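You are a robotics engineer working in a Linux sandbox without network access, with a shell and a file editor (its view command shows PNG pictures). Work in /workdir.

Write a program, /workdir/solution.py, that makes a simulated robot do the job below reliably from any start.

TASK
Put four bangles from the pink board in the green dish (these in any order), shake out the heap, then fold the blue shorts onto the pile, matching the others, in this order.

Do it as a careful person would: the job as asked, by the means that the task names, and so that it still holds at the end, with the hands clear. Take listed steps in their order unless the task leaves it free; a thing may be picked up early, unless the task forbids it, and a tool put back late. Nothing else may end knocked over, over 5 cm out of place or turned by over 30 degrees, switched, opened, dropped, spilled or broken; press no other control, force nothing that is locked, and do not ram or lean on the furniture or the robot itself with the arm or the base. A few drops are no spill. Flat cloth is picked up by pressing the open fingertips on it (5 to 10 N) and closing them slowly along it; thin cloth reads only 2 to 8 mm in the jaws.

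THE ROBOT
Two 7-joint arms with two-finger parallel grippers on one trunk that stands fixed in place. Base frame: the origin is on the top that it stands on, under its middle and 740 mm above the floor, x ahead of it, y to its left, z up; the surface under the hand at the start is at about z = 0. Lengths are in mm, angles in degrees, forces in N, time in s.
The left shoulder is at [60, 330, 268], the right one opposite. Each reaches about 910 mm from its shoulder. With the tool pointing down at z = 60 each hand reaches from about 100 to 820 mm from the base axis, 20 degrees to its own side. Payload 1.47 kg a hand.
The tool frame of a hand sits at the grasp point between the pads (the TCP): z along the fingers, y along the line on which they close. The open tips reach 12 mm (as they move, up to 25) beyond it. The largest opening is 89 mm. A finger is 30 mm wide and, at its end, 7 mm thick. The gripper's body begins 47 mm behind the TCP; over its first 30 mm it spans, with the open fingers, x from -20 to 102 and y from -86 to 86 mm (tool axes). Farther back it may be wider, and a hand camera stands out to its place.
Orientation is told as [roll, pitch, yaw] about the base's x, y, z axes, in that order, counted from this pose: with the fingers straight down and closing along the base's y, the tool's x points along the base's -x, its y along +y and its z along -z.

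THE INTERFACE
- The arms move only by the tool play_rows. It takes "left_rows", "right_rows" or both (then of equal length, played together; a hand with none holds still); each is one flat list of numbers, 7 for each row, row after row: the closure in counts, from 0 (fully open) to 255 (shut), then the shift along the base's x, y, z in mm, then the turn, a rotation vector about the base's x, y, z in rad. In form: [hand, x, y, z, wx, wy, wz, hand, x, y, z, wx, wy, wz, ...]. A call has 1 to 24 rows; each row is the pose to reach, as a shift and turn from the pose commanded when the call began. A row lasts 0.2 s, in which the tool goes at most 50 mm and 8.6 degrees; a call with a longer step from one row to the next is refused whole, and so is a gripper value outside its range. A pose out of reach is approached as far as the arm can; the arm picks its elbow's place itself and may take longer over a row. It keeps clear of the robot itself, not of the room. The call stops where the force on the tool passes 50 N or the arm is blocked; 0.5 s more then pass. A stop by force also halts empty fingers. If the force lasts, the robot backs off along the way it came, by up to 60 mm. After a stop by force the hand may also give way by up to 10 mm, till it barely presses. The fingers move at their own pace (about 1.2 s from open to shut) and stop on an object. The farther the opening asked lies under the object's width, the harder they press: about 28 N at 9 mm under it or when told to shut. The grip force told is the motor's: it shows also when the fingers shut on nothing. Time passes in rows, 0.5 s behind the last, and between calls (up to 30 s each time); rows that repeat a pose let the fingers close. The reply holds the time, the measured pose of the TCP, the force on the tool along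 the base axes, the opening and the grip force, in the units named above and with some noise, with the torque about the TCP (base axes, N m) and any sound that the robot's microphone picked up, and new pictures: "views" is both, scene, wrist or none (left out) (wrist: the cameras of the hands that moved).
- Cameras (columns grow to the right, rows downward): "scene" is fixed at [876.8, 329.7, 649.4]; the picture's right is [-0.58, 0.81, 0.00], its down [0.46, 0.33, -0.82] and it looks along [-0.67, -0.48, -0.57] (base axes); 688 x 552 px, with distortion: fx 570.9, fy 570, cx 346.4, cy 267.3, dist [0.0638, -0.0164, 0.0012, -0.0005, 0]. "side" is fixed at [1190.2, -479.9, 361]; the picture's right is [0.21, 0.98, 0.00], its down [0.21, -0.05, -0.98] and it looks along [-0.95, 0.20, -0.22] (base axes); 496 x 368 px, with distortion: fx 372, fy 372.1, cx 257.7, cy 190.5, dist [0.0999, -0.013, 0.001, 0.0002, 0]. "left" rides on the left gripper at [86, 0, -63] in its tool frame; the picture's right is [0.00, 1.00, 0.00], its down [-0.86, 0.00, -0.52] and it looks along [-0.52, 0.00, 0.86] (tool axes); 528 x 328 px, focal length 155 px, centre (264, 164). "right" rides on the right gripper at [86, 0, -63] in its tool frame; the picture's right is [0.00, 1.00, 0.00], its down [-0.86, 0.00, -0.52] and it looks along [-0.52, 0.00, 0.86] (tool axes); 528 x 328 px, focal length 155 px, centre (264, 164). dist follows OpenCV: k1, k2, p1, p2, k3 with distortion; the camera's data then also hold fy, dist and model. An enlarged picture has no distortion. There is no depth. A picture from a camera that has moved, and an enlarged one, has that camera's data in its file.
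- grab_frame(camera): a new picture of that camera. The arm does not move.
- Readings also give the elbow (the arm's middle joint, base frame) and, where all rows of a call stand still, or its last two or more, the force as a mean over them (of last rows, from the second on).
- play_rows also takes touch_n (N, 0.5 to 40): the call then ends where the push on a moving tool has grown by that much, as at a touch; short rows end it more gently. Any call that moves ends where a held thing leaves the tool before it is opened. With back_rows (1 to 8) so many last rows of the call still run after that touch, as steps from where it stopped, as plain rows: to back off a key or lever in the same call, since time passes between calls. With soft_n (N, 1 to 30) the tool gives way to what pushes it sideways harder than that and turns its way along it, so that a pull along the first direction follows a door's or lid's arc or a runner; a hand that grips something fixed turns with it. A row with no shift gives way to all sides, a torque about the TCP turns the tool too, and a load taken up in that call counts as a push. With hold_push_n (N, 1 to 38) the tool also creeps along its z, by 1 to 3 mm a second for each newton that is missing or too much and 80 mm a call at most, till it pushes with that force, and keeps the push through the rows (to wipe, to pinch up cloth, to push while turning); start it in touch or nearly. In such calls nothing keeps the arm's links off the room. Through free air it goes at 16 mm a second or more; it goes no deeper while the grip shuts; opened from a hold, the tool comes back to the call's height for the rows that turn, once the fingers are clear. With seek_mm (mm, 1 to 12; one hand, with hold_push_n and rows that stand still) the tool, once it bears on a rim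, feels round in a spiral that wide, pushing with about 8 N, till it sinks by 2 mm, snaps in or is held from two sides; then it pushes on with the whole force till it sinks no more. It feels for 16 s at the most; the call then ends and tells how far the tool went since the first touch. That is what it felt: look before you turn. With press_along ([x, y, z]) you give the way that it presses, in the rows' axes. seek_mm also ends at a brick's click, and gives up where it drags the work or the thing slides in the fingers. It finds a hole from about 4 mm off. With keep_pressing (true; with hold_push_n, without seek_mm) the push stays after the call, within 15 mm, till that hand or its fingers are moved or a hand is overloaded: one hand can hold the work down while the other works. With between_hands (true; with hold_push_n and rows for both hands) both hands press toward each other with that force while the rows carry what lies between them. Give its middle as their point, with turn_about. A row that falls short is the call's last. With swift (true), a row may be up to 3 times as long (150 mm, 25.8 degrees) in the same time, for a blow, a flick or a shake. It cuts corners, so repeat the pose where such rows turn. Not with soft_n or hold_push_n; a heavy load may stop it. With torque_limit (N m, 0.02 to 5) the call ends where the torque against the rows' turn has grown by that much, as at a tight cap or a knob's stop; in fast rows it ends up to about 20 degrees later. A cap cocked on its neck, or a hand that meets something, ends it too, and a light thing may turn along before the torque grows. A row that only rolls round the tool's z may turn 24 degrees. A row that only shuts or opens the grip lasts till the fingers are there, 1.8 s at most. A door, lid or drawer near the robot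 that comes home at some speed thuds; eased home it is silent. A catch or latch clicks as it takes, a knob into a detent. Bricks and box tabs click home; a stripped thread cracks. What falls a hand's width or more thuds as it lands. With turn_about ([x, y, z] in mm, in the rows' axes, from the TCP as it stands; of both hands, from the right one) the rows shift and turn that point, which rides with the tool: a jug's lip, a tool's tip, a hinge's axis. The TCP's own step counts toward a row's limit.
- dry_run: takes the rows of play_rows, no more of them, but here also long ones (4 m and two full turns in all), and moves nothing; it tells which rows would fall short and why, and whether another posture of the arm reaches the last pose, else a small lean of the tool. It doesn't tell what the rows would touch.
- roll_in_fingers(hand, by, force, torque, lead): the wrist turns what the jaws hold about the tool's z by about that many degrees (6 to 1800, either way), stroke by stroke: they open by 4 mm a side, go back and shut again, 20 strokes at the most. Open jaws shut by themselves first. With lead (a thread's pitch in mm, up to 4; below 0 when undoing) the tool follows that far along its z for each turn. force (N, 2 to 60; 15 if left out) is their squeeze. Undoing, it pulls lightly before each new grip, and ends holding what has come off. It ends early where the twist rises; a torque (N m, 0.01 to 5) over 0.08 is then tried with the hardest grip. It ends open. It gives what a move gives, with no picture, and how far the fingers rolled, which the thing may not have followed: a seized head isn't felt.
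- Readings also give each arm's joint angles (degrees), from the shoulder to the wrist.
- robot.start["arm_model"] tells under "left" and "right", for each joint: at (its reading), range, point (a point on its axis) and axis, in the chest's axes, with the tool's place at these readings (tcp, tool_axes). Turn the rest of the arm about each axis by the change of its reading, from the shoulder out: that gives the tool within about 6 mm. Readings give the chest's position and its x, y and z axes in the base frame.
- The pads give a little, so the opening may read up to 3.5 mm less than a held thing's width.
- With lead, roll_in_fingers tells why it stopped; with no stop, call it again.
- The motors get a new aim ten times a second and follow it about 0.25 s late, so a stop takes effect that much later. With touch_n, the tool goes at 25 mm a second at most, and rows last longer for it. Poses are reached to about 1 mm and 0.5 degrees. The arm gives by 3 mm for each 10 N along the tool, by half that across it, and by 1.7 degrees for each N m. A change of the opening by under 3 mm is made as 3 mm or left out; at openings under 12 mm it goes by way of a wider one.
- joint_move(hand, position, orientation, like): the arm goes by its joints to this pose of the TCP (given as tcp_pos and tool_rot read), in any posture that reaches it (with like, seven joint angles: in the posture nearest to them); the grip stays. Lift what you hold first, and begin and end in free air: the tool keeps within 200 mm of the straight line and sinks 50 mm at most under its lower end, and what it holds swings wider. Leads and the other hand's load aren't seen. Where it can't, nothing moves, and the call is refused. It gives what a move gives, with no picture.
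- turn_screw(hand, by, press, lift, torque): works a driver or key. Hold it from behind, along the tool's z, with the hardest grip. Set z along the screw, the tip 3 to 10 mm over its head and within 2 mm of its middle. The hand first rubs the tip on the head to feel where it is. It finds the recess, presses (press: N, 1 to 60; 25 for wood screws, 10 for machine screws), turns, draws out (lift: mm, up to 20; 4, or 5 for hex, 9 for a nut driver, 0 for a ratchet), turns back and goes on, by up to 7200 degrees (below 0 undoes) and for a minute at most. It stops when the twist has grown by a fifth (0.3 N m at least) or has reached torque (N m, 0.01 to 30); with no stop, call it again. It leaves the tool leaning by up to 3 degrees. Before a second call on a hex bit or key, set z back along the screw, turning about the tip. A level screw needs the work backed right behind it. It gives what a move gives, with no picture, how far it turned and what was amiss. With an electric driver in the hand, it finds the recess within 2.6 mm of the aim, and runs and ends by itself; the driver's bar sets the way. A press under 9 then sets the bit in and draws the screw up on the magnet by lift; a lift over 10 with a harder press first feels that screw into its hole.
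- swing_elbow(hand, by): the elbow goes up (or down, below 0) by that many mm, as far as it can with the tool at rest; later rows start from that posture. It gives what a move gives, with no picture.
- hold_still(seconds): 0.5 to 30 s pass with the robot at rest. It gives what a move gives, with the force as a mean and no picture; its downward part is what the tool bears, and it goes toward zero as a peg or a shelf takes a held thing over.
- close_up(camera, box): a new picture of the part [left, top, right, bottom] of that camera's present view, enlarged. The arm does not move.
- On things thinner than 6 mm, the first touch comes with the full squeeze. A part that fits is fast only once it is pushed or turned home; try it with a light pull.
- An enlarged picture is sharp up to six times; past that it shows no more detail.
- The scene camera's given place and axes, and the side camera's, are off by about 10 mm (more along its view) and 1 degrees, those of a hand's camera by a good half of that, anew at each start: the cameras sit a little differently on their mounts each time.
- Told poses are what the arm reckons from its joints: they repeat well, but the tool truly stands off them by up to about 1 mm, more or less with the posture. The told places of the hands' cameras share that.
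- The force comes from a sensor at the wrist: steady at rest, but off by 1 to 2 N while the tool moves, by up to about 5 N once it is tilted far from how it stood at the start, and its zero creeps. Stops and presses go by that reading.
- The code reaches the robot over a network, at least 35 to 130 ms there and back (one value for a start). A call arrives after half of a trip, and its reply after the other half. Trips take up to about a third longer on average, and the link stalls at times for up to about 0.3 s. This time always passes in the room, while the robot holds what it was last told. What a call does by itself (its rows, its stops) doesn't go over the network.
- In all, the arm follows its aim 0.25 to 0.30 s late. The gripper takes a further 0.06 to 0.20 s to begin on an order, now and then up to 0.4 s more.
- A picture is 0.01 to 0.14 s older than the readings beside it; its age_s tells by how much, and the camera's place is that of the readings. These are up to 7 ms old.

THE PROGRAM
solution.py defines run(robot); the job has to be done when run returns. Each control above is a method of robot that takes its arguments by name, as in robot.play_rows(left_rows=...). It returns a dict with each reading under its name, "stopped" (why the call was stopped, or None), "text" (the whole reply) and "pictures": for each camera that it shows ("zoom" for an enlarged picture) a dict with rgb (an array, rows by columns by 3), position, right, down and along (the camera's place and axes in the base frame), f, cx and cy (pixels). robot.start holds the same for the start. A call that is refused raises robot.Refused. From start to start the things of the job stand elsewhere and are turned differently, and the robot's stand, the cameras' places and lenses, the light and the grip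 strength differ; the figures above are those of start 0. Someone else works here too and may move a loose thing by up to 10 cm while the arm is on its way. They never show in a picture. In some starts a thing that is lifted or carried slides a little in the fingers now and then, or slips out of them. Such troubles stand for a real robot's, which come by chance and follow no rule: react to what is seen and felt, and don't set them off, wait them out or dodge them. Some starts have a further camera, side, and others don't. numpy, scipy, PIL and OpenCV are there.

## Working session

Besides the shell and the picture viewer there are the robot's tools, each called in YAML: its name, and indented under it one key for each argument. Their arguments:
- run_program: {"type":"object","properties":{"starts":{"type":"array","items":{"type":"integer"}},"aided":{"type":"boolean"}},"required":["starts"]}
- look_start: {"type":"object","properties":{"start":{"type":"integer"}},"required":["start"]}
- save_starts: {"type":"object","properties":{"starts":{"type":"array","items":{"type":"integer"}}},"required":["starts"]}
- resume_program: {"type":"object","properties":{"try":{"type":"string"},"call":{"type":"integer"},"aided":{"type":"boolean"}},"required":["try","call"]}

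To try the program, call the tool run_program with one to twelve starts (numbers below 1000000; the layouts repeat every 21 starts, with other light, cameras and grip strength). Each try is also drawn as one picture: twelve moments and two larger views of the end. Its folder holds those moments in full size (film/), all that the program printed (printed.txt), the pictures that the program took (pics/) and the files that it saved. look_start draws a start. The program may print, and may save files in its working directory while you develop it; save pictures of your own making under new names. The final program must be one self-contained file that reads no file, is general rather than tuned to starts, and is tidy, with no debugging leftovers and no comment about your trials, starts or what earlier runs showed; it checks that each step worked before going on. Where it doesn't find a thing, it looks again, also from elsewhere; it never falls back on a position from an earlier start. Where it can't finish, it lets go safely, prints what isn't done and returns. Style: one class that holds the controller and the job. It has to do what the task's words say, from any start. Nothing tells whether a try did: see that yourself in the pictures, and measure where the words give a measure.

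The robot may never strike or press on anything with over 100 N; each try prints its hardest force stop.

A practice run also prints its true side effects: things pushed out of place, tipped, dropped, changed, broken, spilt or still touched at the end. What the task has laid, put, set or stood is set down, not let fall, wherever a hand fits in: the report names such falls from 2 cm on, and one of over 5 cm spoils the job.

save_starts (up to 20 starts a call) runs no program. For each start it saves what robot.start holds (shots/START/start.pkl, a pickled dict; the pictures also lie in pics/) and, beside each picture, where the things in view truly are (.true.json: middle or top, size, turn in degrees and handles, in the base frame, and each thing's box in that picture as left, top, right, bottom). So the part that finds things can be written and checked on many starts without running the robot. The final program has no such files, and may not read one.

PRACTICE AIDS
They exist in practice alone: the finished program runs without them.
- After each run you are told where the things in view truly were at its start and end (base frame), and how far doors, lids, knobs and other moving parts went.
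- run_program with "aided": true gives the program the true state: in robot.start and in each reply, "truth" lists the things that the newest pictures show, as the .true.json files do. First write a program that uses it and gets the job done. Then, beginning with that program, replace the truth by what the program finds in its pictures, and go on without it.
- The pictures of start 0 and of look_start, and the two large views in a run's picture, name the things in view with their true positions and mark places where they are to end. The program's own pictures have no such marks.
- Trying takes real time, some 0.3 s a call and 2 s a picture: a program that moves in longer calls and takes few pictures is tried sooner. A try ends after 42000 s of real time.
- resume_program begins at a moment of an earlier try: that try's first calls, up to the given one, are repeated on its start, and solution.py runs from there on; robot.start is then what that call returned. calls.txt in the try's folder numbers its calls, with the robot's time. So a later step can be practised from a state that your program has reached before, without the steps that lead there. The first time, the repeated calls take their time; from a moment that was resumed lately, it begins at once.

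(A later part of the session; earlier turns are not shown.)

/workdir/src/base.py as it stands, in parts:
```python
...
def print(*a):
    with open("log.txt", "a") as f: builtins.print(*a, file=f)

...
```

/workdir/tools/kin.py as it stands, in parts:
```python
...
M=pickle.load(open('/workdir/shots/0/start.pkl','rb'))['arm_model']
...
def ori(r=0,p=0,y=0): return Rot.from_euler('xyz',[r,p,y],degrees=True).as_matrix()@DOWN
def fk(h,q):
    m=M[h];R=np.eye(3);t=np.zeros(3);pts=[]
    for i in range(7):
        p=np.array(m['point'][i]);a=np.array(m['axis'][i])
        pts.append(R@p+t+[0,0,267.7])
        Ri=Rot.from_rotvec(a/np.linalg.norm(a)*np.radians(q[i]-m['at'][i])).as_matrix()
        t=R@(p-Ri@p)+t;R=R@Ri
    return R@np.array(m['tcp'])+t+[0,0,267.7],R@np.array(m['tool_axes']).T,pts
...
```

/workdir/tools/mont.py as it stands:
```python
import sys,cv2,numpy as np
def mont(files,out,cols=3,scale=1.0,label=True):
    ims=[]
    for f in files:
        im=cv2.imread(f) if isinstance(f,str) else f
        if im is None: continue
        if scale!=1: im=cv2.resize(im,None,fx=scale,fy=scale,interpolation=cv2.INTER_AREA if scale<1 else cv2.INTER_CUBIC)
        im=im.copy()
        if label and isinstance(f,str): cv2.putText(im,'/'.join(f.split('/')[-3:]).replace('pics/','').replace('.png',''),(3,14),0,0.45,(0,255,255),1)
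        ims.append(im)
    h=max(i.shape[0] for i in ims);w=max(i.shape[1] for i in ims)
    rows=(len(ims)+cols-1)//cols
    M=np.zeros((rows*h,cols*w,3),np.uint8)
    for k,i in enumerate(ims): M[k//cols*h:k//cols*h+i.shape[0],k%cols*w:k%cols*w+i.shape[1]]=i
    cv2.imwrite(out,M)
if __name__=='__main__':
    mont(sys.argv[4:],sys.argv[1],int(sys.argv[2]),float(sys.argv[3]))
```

View /workdir/tmp/a.png

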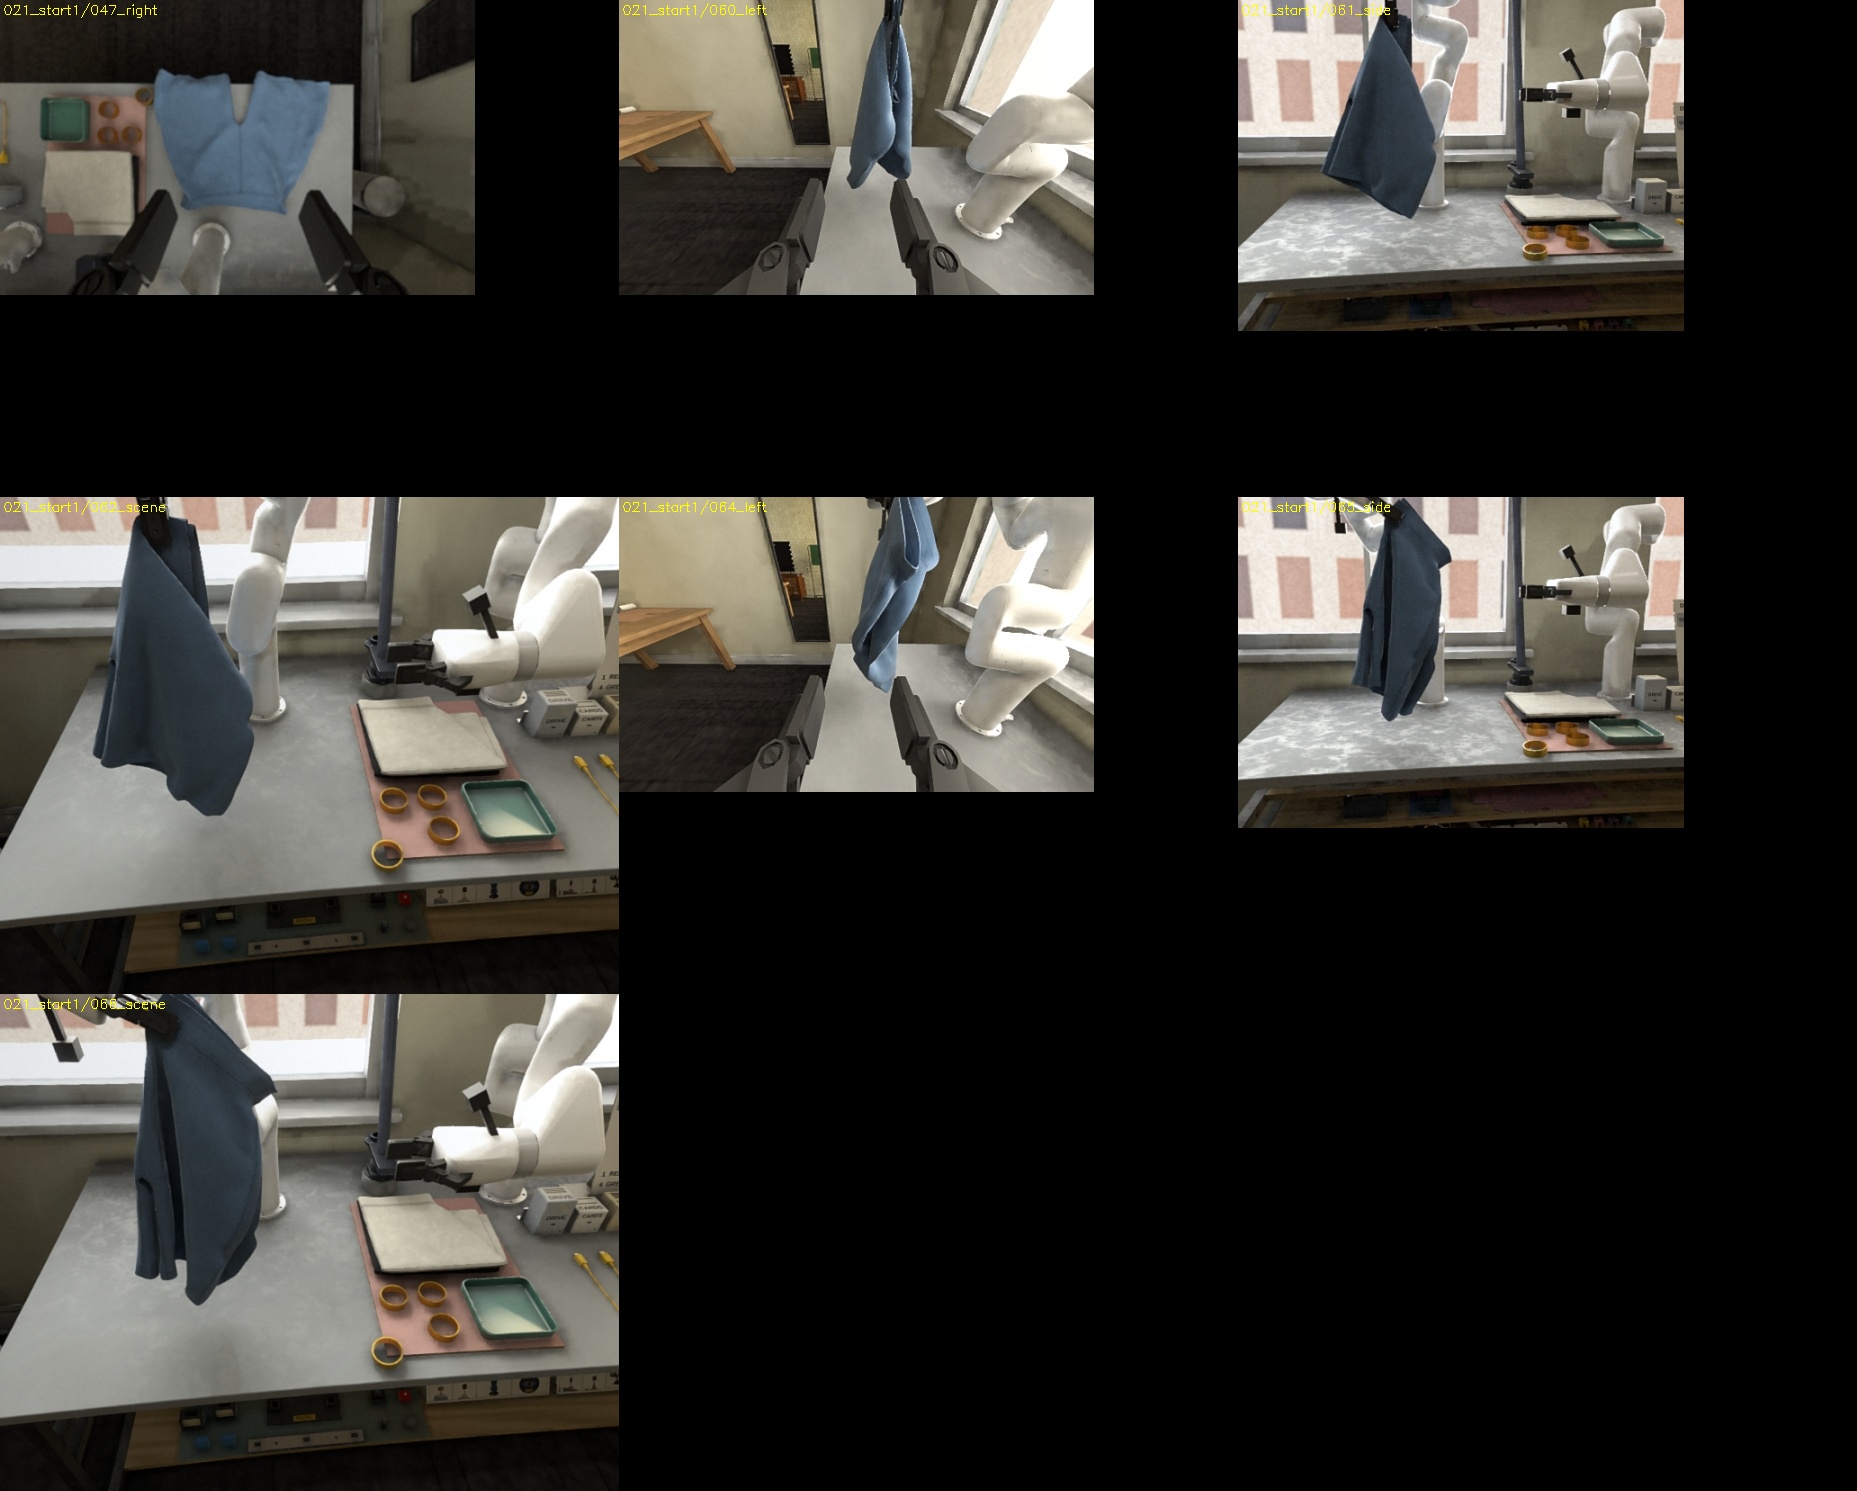

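```bash
cd /workdir
python3 - <<'E'
import sys,glob,cv2
sys.path.insert(0,'tools')
from mont import mont
ims=[]
for k in range(3):
  for s in (1,3,7,17,2,12):
    fs=[f for f in sorted(glob.glob(f'runs/011_start{s}/pics/*left.png')) if '000_' not in f]
    im=cv2.imread(fs[k])[:300,150:380]; im=cv2.resize(im,None,fx=1.35,fy=1.35,interpolation=cv2.INTER_CUBIC)
    im=cv2.convertScaleAbs(im,alpha=1.4);cv2.putText(im,str(s),(3,14),0,.5,(0,255,255));ims.append(im)
mont(ims,'tmp/a.png',6)
E
```

```text
(no output)
```

View /workdir/tmp/a.png

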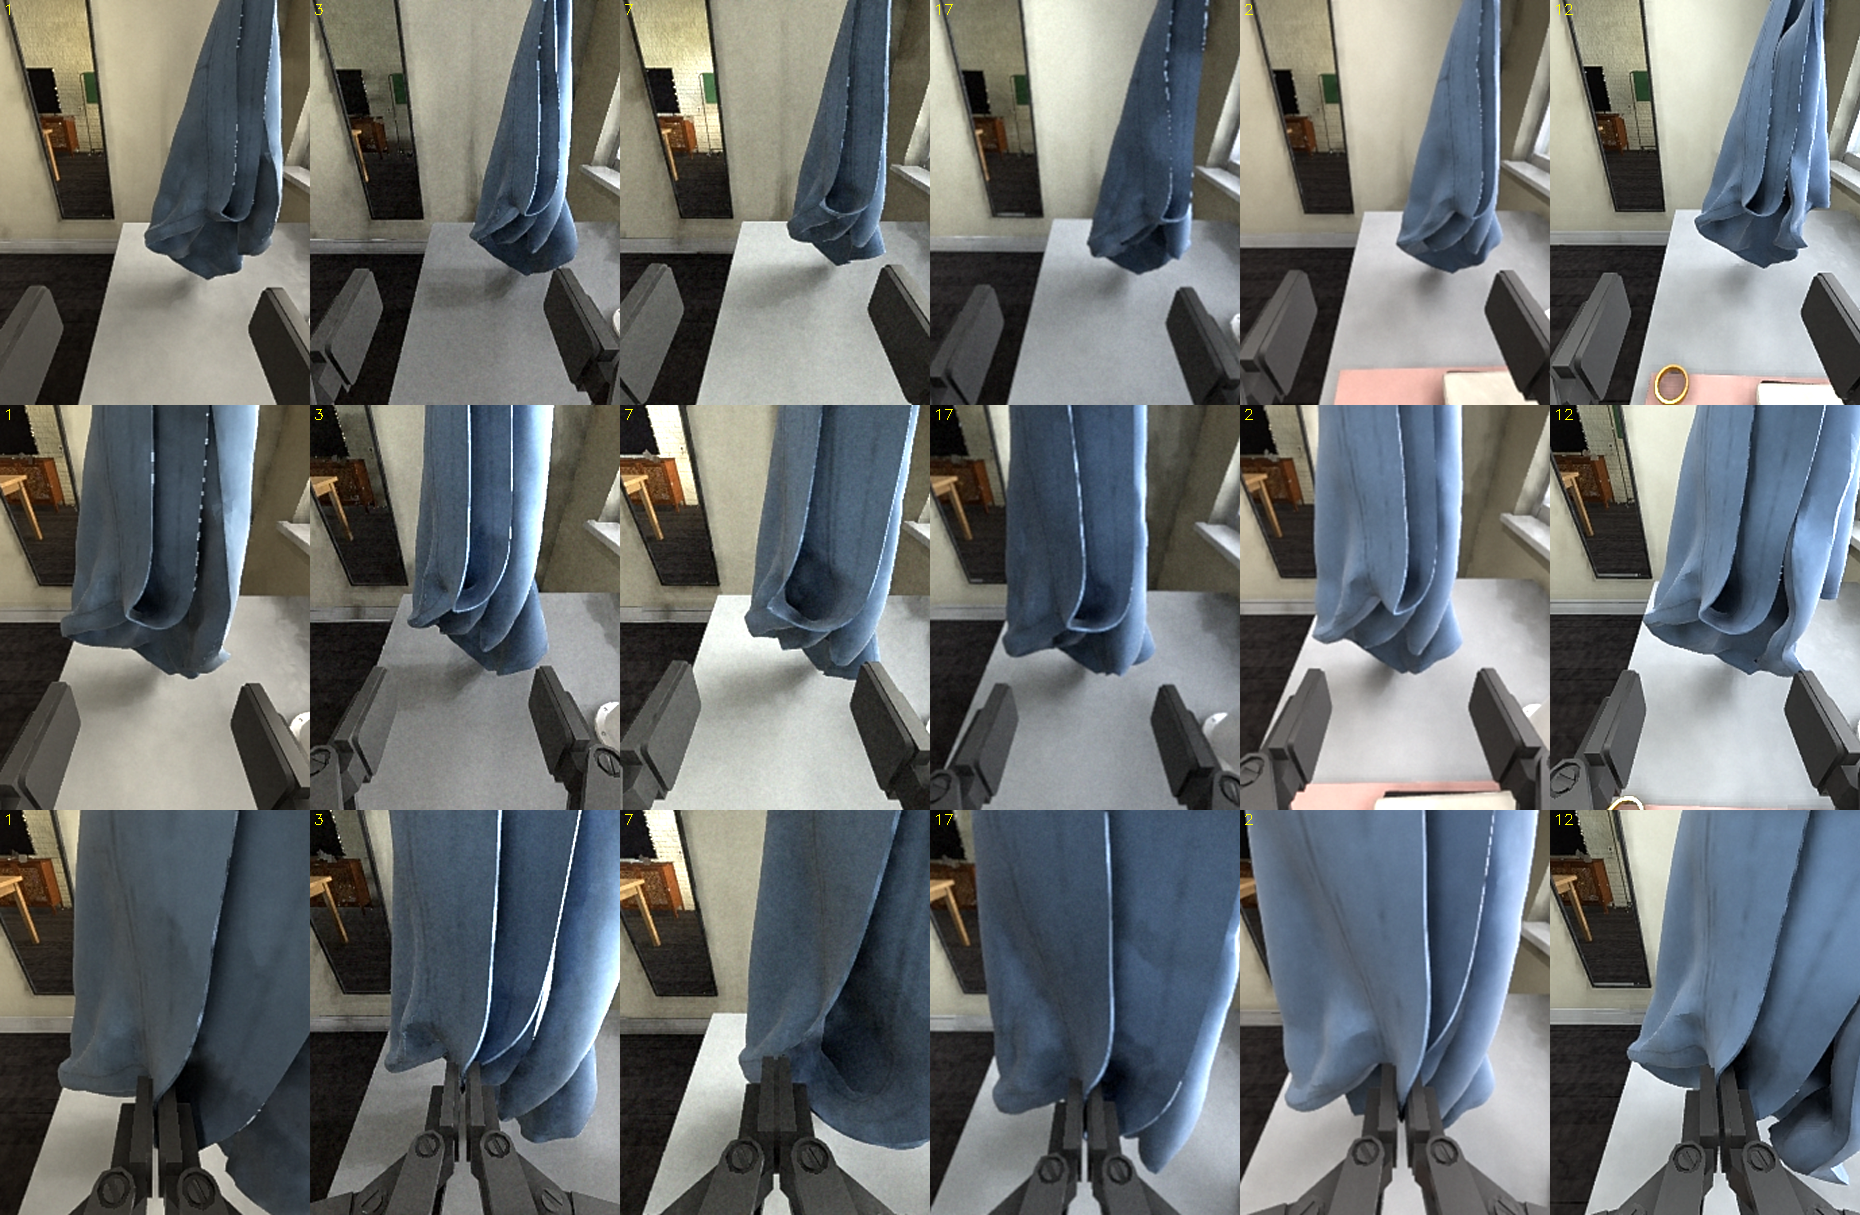

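```bash
cd /workdir
cat > tmp/t.py <<'E'
import sys;sys.path.insert(0,'tools')
from kin import *
np.set_printoptions(precision=0,suppress=True)
def chain(h,q):
    P,R,pts=fk(h,q)
    # shoulder, upper arm end, elbow, wrist centre, flange, hand
    top=pts[6]-R[:,2]*(-0)+(pts[5]-pts[6])@R[:,2]*R[:,2]
    return [pts[1],pts[2],pts[3],pts[4],top,P-R[:,2]*60]
def seg(a,b,c,d):
    t=np.linspace(0,1,25)[:,None];A=a+(b-a)*t;B=c+(d-c)*t
    return np.linalg.norm(A[:,None]-B[None],axis=2).min()
def clear(ql,qr):
    A=chain('left',ql);B=chain('right',qr);B=[np.array([60,-330,0.])]+B
    return min((seg(A[i],A[i+1],B[j],B[j+1]),i,j) for i in range(5) for j in range(6))
def ik3(h,p,R,q0,j3):
    lo,hi=np.array(M[h]['range']).T
    def f(q):
        P,Q,_=fk(h,q)
        return np.r_[P-p,Rot.from_matrix(Q@R.T).as_rotvec()*300,.001*(q-q0),.3*(q[2]-j3)]
    r=least_squares(f,np.clip(q0,lo+1,hi-1),bounds=(lo,hi));return r.x,np.linalg.norm(r.fun[:6])
if __name__=='__main__':
  for N,C,z in (((290,-345),(505,-385),28),((300,-300),(515,-330),28),((290,-120),(505,-150),330),((245,-365),(465,-405),45)):
    ql,e=ik3('left',np.r_[N,z],ori(0,0,172),np.array([60,50,0,60,0,60,60.]),0)
    print(N,C,z,'left',ql,'%.1f'%e)
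    for j3 in (-60,-30,0,30,60,90):
        qr,e=ik3('right',np.r_[C,z],ori(0,0,172),np.array([-j3*.7,20,j3,130,0,30,0.]),j3)
        print('   ',qr,'%.1f'%e,'elbow',fk('right',qr)[2][3],'clear %.0f %d %d'%clear(ql,qr))
E
python3 tmp/t.py
```

```text
(290, -345) (505, -385) 28 left [71. 67.  0. 45.  0. 68. 63.] 0.0
    [ 54.  34. -60. 130.  47.  42. -32.] 0.0 elbow [ 206. -208.  496.] clear 116 3 3
    [ 24.  20. -30. 133.  19.  31. -13.] 0.0 elbow [ 199. -297.  529.] clear 106 3 3
    [ -7.  17.  -0. 133.   0.  30.   1.] 0.0 elbow [ 194. -347.  533.] clear 106 3 3
    [-38.  20.  30. 133. -19.  31.  15.] 0.0 elbow [ 187. -396.  529.] clear 112 3 3
    [-68.  34.  60. 130. -47.  42.  34.] 0.0 elbow [ 172. -484.  496.] clear 133 3 3
    [-83.  87.  90. 126. -88.  88.  51.] 0.0 elbow [ 147. -615.  282.] clear 160 3 3
(300, -300) (515, -330) 28 left [69. 54.  0. 69.  0. 57. 61.] 0.0
    [ 60.  35. -60. 129.  48.  43. -25.] 0.0 elbow [ 194. -187.  491.] clear 106 3 3
    [ 31.  21. -30. 131.  19.  32.  -6.] 0.0 elbow [ 198. -278.  526.] clear 102 3 3
    [  0.  18.  -0. 132.   0.  30.   8.] 0.0 elbow [ 199. -330.  531.] clear 106 3 3
    [-31.  21.  30. 131. -19.  32.  22.] 0.0 elbow [ 198. -382.  526.] clear 117 3 3
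    [-60.  35.  60. 129. -48.  43.  41.] 0.0 elbow [ 194. -473.  491.] clear 141 3 3
    [-75.  87.  90. 125. -88.  89.  58.] 0.0 elbow [ 186. -600.  281.] clear 170 3 3
(290, -120) (505, -150) 330 left [63.  5.  0. 94.  0. 81. 55.] 0.0
    [ 82.   0. -60. 100.   0.  80.  30.] 0.0 elbow [ 109. -309.  561.] clear 108 4 3
    [ 52.   0. -30. 100.   0.  80.  30.] 0.0 elbow [ 109. -310.  561.] clear 108 4 3
    [ 22.   0.   0. 100.   0.  80.  30.] 0.0 elbow [ 109. -310.  561.] clear 109 4 3
    [ -8.   0.  30. 100.  -0.  80.  30.] 0.0 elbow [ 109. -310.  561.] clear 109 4 3
    [-38.   0.  60. 100.  -0.  80.  30.] 0.0 elbow [ 110. -311.  561.] clear 109 4 3
    [-71.  -5.  90. 100.   5.  80.  26.] 0.0 elbow [ 101. -287.  559.] clear 97 4 3
(245, -365) (465, -405) 45 left [75. 70.  0. 37.  0. 73. 67.] 0.0
    [ 52.  19. -60. 140.  30.  34. -24.] 0.0 elbow [ 170. -265.  537.] clear 117 3 3
    [ 20.  10. -30. 141.  10.  31. -10.] 0.0 elbow [ 160. -321.  548.] clear 109 3 3
    [-10.   9.  -0. 141.   0.  30.  -2.] 0.0 elbow [ 155. -348.  549.] clear 108 3 3
    [-41.  10.  30. 141. -10.  31.   5.] 0.0 elbow [ 150. -375.  548.] clear 109 3 3
    [-73.  19.  60. 140. -30.  34.  19.] 0.0 elbow [ 139. -430.  537.] clear 117 3 3
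    [-93.  77.  90. 134. -81.  81.  49.] 0.0 elbow [  99. -618.  332.] clear 156 3 3
```

```bash
cd /workdir; ls; ls runs src tools
```

```text
pics
runs
shots
solution.py
src
start0
tmp
tools
runs:
002_start1
003_start0
004_start0
005_start0
005_start16
005_start2
005_start3
006_start16
006_start2
006_start3
007_start1
007_start16
007_start3
007_start4
008_start1
008_start16
008_start3
008_start4
008_start7
008_start9
009_start1
010_start1
011_start1
011_start12
011_start17
011_start2
011_start3
011_start7
012_start1
013_start1
014_start1
015_start1
016_start1
017_start1
018_start1
019_start1
020_start1
021_start1

src:
base.py
e1.py
e2.py
e3.py
e4.py
e5.py
e6.py
e7.py
e8.py
e9.py

tools:
edges.py
kin.py
last.py
mont.py
tab.py
```

```bash
cd /workdir; cat src/base.py
```

```text
import numpy as np, cv2, pickle
from scipy.spatial.transform import Rotation as Rot

import builtins
def print(*a):
    with open("log.txt", "a") as f: builtins.print(*a, file=f)

DOWN = np.diag([-1.0, 1.0, -1.0])
HANDS = ("left", "right")

def ori(roll=0, pitch=0, yaw=0):
    return Rot.from_euler("xyz", [roll, pitch, yaw], degrees=True).as_matrix() @ DOWN

def aim(az, tilt, spin):
    ax = np.array([np.sin(np.radians(az)), -np.cos(np.radians(az)), 0])
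    return Rot.from_rotvec(ax * np.radians(tilt)).as_matrix() @ ori(0, 0, spin)

def I(a): return np.round(np.array(a, float)).astype(int).tolist()

def counts(gap):
    return float(np.clip(255 * (1 - gap / 89.0), 0, 255))

class Bot:
    def __init__(s, robot):
        s.r = robot
        s.last = robot.start
        s.grip = {h: (0.0 if robot.start[h + "_grasp_force"] < 1 and robot.start[h + "_finger_gap"] > 85 else 255.0 if robot.start[h+"_finger_gap"] < 20 else counts(robot.start[h+"_finger_gap"])) for h in HANDS}
        s.n = 0
    def pos(s, h): return np.array(s.last[h + "_tcp_pos"], float)
    def rot(s, h): return ori(*s.last[h + "_tool_rot"])
    def force(s, h): return np.array(s.last[h + "_force"], float)
    def gap(s, h): return s.last[h + "_finger_gap"]
    def say(s, tag="", hands=HANDS):
        L = s.last
        print(tag, "t=%.1f" % L["time"], *["| %s p%s f%s g%.1f/%.0f q%s" % (h[0], I(L[h + "_tcp_pos"]), L[h + "_force"], L[h + "_finger_gap"], L[h + "_grasp_force"], I(L[h + "_joint angles"])) for h in hands])
    def play(s, paths, views="none", **kw):
        """paths: hand -> list of (pos, R, grip)"""
        n = len(next(iter(paths.values())))
        for a in range(0, n, 24):
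            args = {}
            for h, path in paths.items():
                p0, R0 = s.pos(h), s.rot(h)
                rows = []
                for p, R, g in path[a:a + 24]:
                    rows += [float(g), *map(float, p - p0), *map(float, Rot.from_matrix(R @ R0.T).as_rotvec())]
                    s.grip[h] = g
                args[h + "_rows"] = rows
            s.last = s.r.play_rows(views=views if a + 24 >= n else "none", **args, **kw)
            if s.last["stopped"]:
                print("STOP", s.last["stopped"][:70])
                break
        return s.last
    def move(s, left=None, right=None, step=40, turn=7, hold=0, **kw):
        goals = {h: g for h, g in (("left", left), ("right", right)) if g is not None}
        n = 1
        G = {}
        for h, g in goals.items():
            p = s.pos(h) if g[0] is None else np.array(g[0], float)
            R = s.rot(h) if len(g) < 2 or g[1] is None else g[1]
            c = s.grip[h] if len(g) < 3 or g[2] is None else g[2]
            w = Rot.from_matrix(R @ s.rot(h).T).as_rotvec()
            G[h] = p, w, c
            n = max(n, int(np.ceil(np.linalg.norm(p - s.pos(h)) / step)), int(np.ceil(np.degrees(np.linalg.norm(w)) / turn)))
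        paths = {}
        for h, (p, w, c) in G.items():
            paths[h] = [(s.pos(h) + (p - s.pos(h)) * t, Rot.from_rotvec(w * t).as_matrix() @ s.rot(h), c) for t in [k / n for k in range(1, n + 1)] + [1] * hold]
        return s.play(paths, **kw)
    def snap(s, cam, box=None, tag=None):
        r = s.r.grab_frame(camera=cam) if box is None else s.r.close_up(camera=cam, box=list(box))
        p = r["pictures"]["zoom" if box is not None else cam]
        s.truth = r.get("truth")
        s.n += 1
        return p
    def shorts(s, r=None):
        T = (r or s.r.grab_frame(camera="scene")).get("truth") or []
        for t in T:
            if t["name"].startswith("blue"):
                return t
    def show(s, tag, r=None):
        t = s.shorts(r)
        if t: print(tag, "own", I(t["own_corners"]), "neck", I(t["neck"]), "open", t["lies_open"], "top", t["top_z"], "box", I(t["corners"]))
        else: print(tag, "not seen")
        return t
    def still(s, grips, **kw):
        args = {}
        for h, gs in grips.items():
            args[h + "_rows"] = [float(v) for g in gs for v in (g, 0, 0, 0, 0, 0, 0)]
            s.grip[h] = gs[-1]
        s.last = s.r.play_rows(views="none", **args, **kw)
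        if s.last["stopped"]: print("STOP", s.last["stopped"][:70])
    def pinch(s, h, xy, R, gap=50, above=45, zmin=5, push=7, n=1):
        c = counts(gap)
        s.move(**{h: ([xy[0], xy[1], above], R, c)})
        s.move(**{h: ([xy[0], xy[1], zmin], R, c)}, step=10, touch_n=4); s.say("touch", [h])
        s.still({h: [c + (255 - c) * (k + 1) / n for k in range(n)]}, hold_push_n=push); s.say("pinched", [h])
    def home(s):
        q = np.array(s.last["right_joint angles"])
        like = [-58, -28, 25, 120, 12, 85, 145]
        if np.abs(q - like).max() > 45:
            s.last = s.r.joint_move(hand="right", position=[400, -470, 340], orientation=[0, 0, 0], like=like); s.say("joint", ["right"])

def which(robot):
    key = I(robot.start["pictures"]["scene"]["position"])
    T = {0:(876,329),1:(1043,-297),2:(858,-542),3:(752,-605),4:(780,-446),5:(755,334),6:(687,-925),7:(804,-461),8:(1015,-163),9:(879,-343),10:(1001,-700),11:(1215,164),12:(847,240),13:(881,134),14:(1028,-487),15:(1040,-2),16:(857,87),17:(858,238),18:(1154,-987),19:(846,264)}
    return min(T, key=lambda k: abs(T[k][0] - key[0]) + abs(T[k][1] - key[1]))


def unit(a): return np.array([np.cos(np.radians(a)), np.sin(np.radians(a)), 0.0])
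def things(r, name): return [t for t in r["truth"] if t["name"].startswith(name)]
def azim(v): return float(np.degrees(np.arctan2(v[1], v[0])))

def bangles(b, robot, only_far=False):
    T = robot.start
    B = []
    for t in things(T, "bangle"):
        if t["centre"] not in B: B.append(t["centre"])
    B = [np.array(x) for x in sorted(B, key=lambda c: c[1])]
    D = things(T, "green")[0]
    b.move(left=([330, 330, 380], ori(0, 0, 60)), right=([420, -330, 250], ori(0, 0, 130), counts(30)), step=48, turn=8.3)
    for k, c in enumerate(B):
        if only_far and c[1] > D["centre"][1] - 290: break
        a = D["yaw"] - 90 + [45, 135, -45, -135][k]
        cell = np.array(D["centre"]) + 47 * unit(a)
        u = unit(a + 180)
        yaw = (a - 90 - 100) % 180 + 100
        R = ori(0, 0, yaw)
        p = c + 26 * u; q = cell + 26 * u
        b.move(right=([p[0], p[1], 95], R, counts(30)), step=48, turn=8.3)
        b.move(right=([p[0], p[1], c[2] + 23], R), step=30, hold=1)
        b.still({"right": [255]}); b.say("bangle", ["right"])
        b.move(right=([p[0], p[1], 95], R), step=40)
        b.move(right=([q[0], q[1], 95], R), step=48)
        b.move(right=([q[0], q[1], 50], R), step=40)
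        b.move(right=([q[0], q[1], 36], R), step=7, touch_n=3); b.say("set", ["right"])
        b.still({"right": [counts(20)]})
        b.move(right=([q[0], q[1], 95], R), step=40)
    print("bangles", [I(t["centre"]) for t in things(b.r.grab_frame(camera="right"), "bangle")], "dish", D["centre"])

def shut(b, h, **kw):
    b.still({h: [240, 255]}, **kw)

def pinch(b, h, xy, R, gap=50, above=50, zmin=5, push=7):
    c = counts(gap)
    b.move(**{h: ([xy[0], xy[1], above], R, c)}, step=45)
    b.move(**{h: ([xy[0], xy[1], zmin], R, c)}, step=10, touch_n=4)
    z = b.pos(h)[2]
    shut(b, h, hold_push_n=push); b.say("pinched (touch %.0f)" % z, [h])

def spread(b, robot, gap=56, d=29):
    t = b.shorts(robot.start)
    W = np.array(t["own_corners"][3]); N = np.array(t["neck"])
    yaw = azim(N - W) - 12.3
    Q = Rot.from_euler("z", yaw - 3, degrees=True).as_matrix()
    xy = W + Q @ [d, -3, 0]
    R = ori(0, 0, yaw + 177)
    b.move(right=([330, -520, 250], ori(0, 0, 150), counts(gap)), step=48, turn=8.3)
    b.move(left=([470, -120, 380], aim(-90, 90, 90)), right=([xy[0], xy[1], 200], R), step=48, turn=8.3)
    pinch(b, "right", xy, R, gap=gap)
    b.move(right=([xy[0] + 30, xy[1], 150], None), step=45)
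    b.move(right=([260, -560, 450], ori(0, 0, 140)), step=48)
    b.move(right=([350, -420, 655], aim(0, 22, 95)), step=45, hold=4); b.say("hung", ["right"])
    if b.gap("right") < 1: return False
    t = b.show("hang", b.r.grab_frame(camera="left"))
    W2 = np.array(t["own_corners"][2])
    R = aim(-90, 78, 90); d = R[:, 2]
    b.move(left=(W2 - 100 * d, R, counts(75)), hold=1, step=48)
    t = b.shorts(b.r.grab_frame(camera="left"))
    W2 = np.array(t["own_corners"][2])
    b.move(left=(W2 + 10 * d, R), step=30, hold=1)
    shut(b, "left"); b.say("closed", ["left"]); b.snap("left")
    if b.gap("left") < 1: return False
    yl = -280
    b.move(left=([420, yl, 530], aim(-90, 50, 90)), right=([420, yl - 330, 530], aim(-30, 30, 180)), step=40)
    for k in range(7):
        b.move(right=(b.pos("right") + [0, -12, 0],))
        if b.force("right")[1] - b.force("left")[1] > 5: break
    b.say("stretched")
    return min(b.gap("left"), b.gap("right")) > 1

def top(b, xy=(340, -480), tag="top", z=400):
    b.move(right=([xy[0], xy[1], z], aim(0, 31, 180), 0), hold=1, step=48, turn=8.3)
    return b.show(tag, b.r.grab_frame(camera="right"))

def carry(b, h, goal, R1, apex, n=None, **kw):
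    p0, R0 = b.pos(h), b.rot(h)
    goal = np.array(goal, float)
    w = Rot.from_matrix(R1 @ R0.T).as_rotvec()
    n = n or int(np.linalg.norm(goal - p0) / 28) + 4
    n = max(n, int(np.degrees(np.linalg.norm(w)) / 7) + 1)
    path = []
    for k in range(1, n + 1):
        t = k / n; s = .5 * t + .25 * (1 - np.cos(np.pi * t))
        path.append((p0 + (goal - p0) * s + [0, 0, apex * np.sin(np.pi * s) ** .8 if k < n else 0], Rot.from_rotvec(w * t).as_matrix() @ R0, b.grip[h]))
    b.play({h: path}, **kw)

def goto(b, h, p, R, g=None, **kw):
    b.move(**{h: (p, R, g)}, step=48, turn=8.3, **kw)

def blue(rgb):
    x = cv2.GaussianBlur(rgb, (0, 0), 1).astype(float) + 4
    return ((x[..., 2] - x[..., 0]) / (x[..., 2] + x[..., 0]) > .11) & (x[..., 2] > x[..., 1] * 1.03) & (x[..., 2] > 30)

def outline(pic, z=5):
    m = blue(pic["rgb"]).astype("u1")
    c = max(cv2.findContours(m, cv2.RETR_EXTERNAL, cv2.CHAIN_APPROX_NONE)[0], key=cv2.contourArea)[:, 0].astype(float)
    d = np.outer((c[:, 0] - pic["cx"]) / pic["f"], pic["right"]) + np.outer((c[:, 1] - pic["cy"]) / pic["f"], pic["down"]) + pic["along"]
    o = np.array(pic["position"])
    P = o + d * ((z - o[2]) / d[:, 2])[:, None]
    P[:, 2] = 0
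    return P

def seam_point(C, W, H, dist):
    u = (H - W) / np.linalg.norm(H - W); n = np.cross([0, 0, 1], u)
    ok = (np.abs((C - W) @ n) < 50) & ((C - W) @ u > 0)
    Q = C[ok]
    return Q[np.argmin(np.abs(np.linalg.norm(Q - W, axis=1) - dist))]

def pinch2(b, L, Rr, RL, RR, gap=85, push=7, above=55):
    c = counts(gap)
    b.move(left=([L[0], L[1], above], RL, c), right=([Rr[0], Rr[1], above], RR, c), step=45)
    for h, p, R in (("left", L, RL), ("right", Rr, RR)):
        b.move(**{h: ([p[0], p[1], 5], R, c)}, step=10, touch_n=4)
    b.still({"left": [240, 255], "right": [240, 255]}, hold_push_n=push); b.say("pinched")

def onto_pile(b, pile, inset, L=275, tilt=50):
    c = np.array(pile["centre"]); c[2] = 0; yaw = pile["yaw"] - 90
    u, n = unit(yaw), unit(yaw + 90)
    w = np.linalg.norm(b.pos("left") - b.pos("right"))
    o = c - 140 * u - (160 - inset) * n
    def both(s, z, t, **kw):
        p = o + u * s + [0, 0, z]
        b.move(left=(p + n * w, aim(180 + yaw, t, 90 + yaw)), right=(p, aim(180 + yaw, t, 90 + yaw)), **kw); b.say("lay")
    both(120, L + 80, 10, step=35)
    both(12, L + 60, 20, step=20, hold=5); b.snap("side"); b.snap("scene")
    both(12, L + 25, 20, step=15)
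    both(L - 12, 72, tilt, step=22, hold=1); b.snap("scene"); b.show("laid")
    b.still({h: [counts(36)] for h in HANDS})
    d = aim(180 + yaw, tilt, 90)[:, 2]
    b.move(**{h: (b.pos(h) + u * 55 + [0, 0, 25], None) for h in HANDS}, step=15)
    b.move(left=([400, 330, 300], ori(0, 0, 90)), right=(b.pos("right") + [0, 0, 150], None), step=45)
    top(b, (230, c[1]), "end", z=330); b.snap("scene")
```

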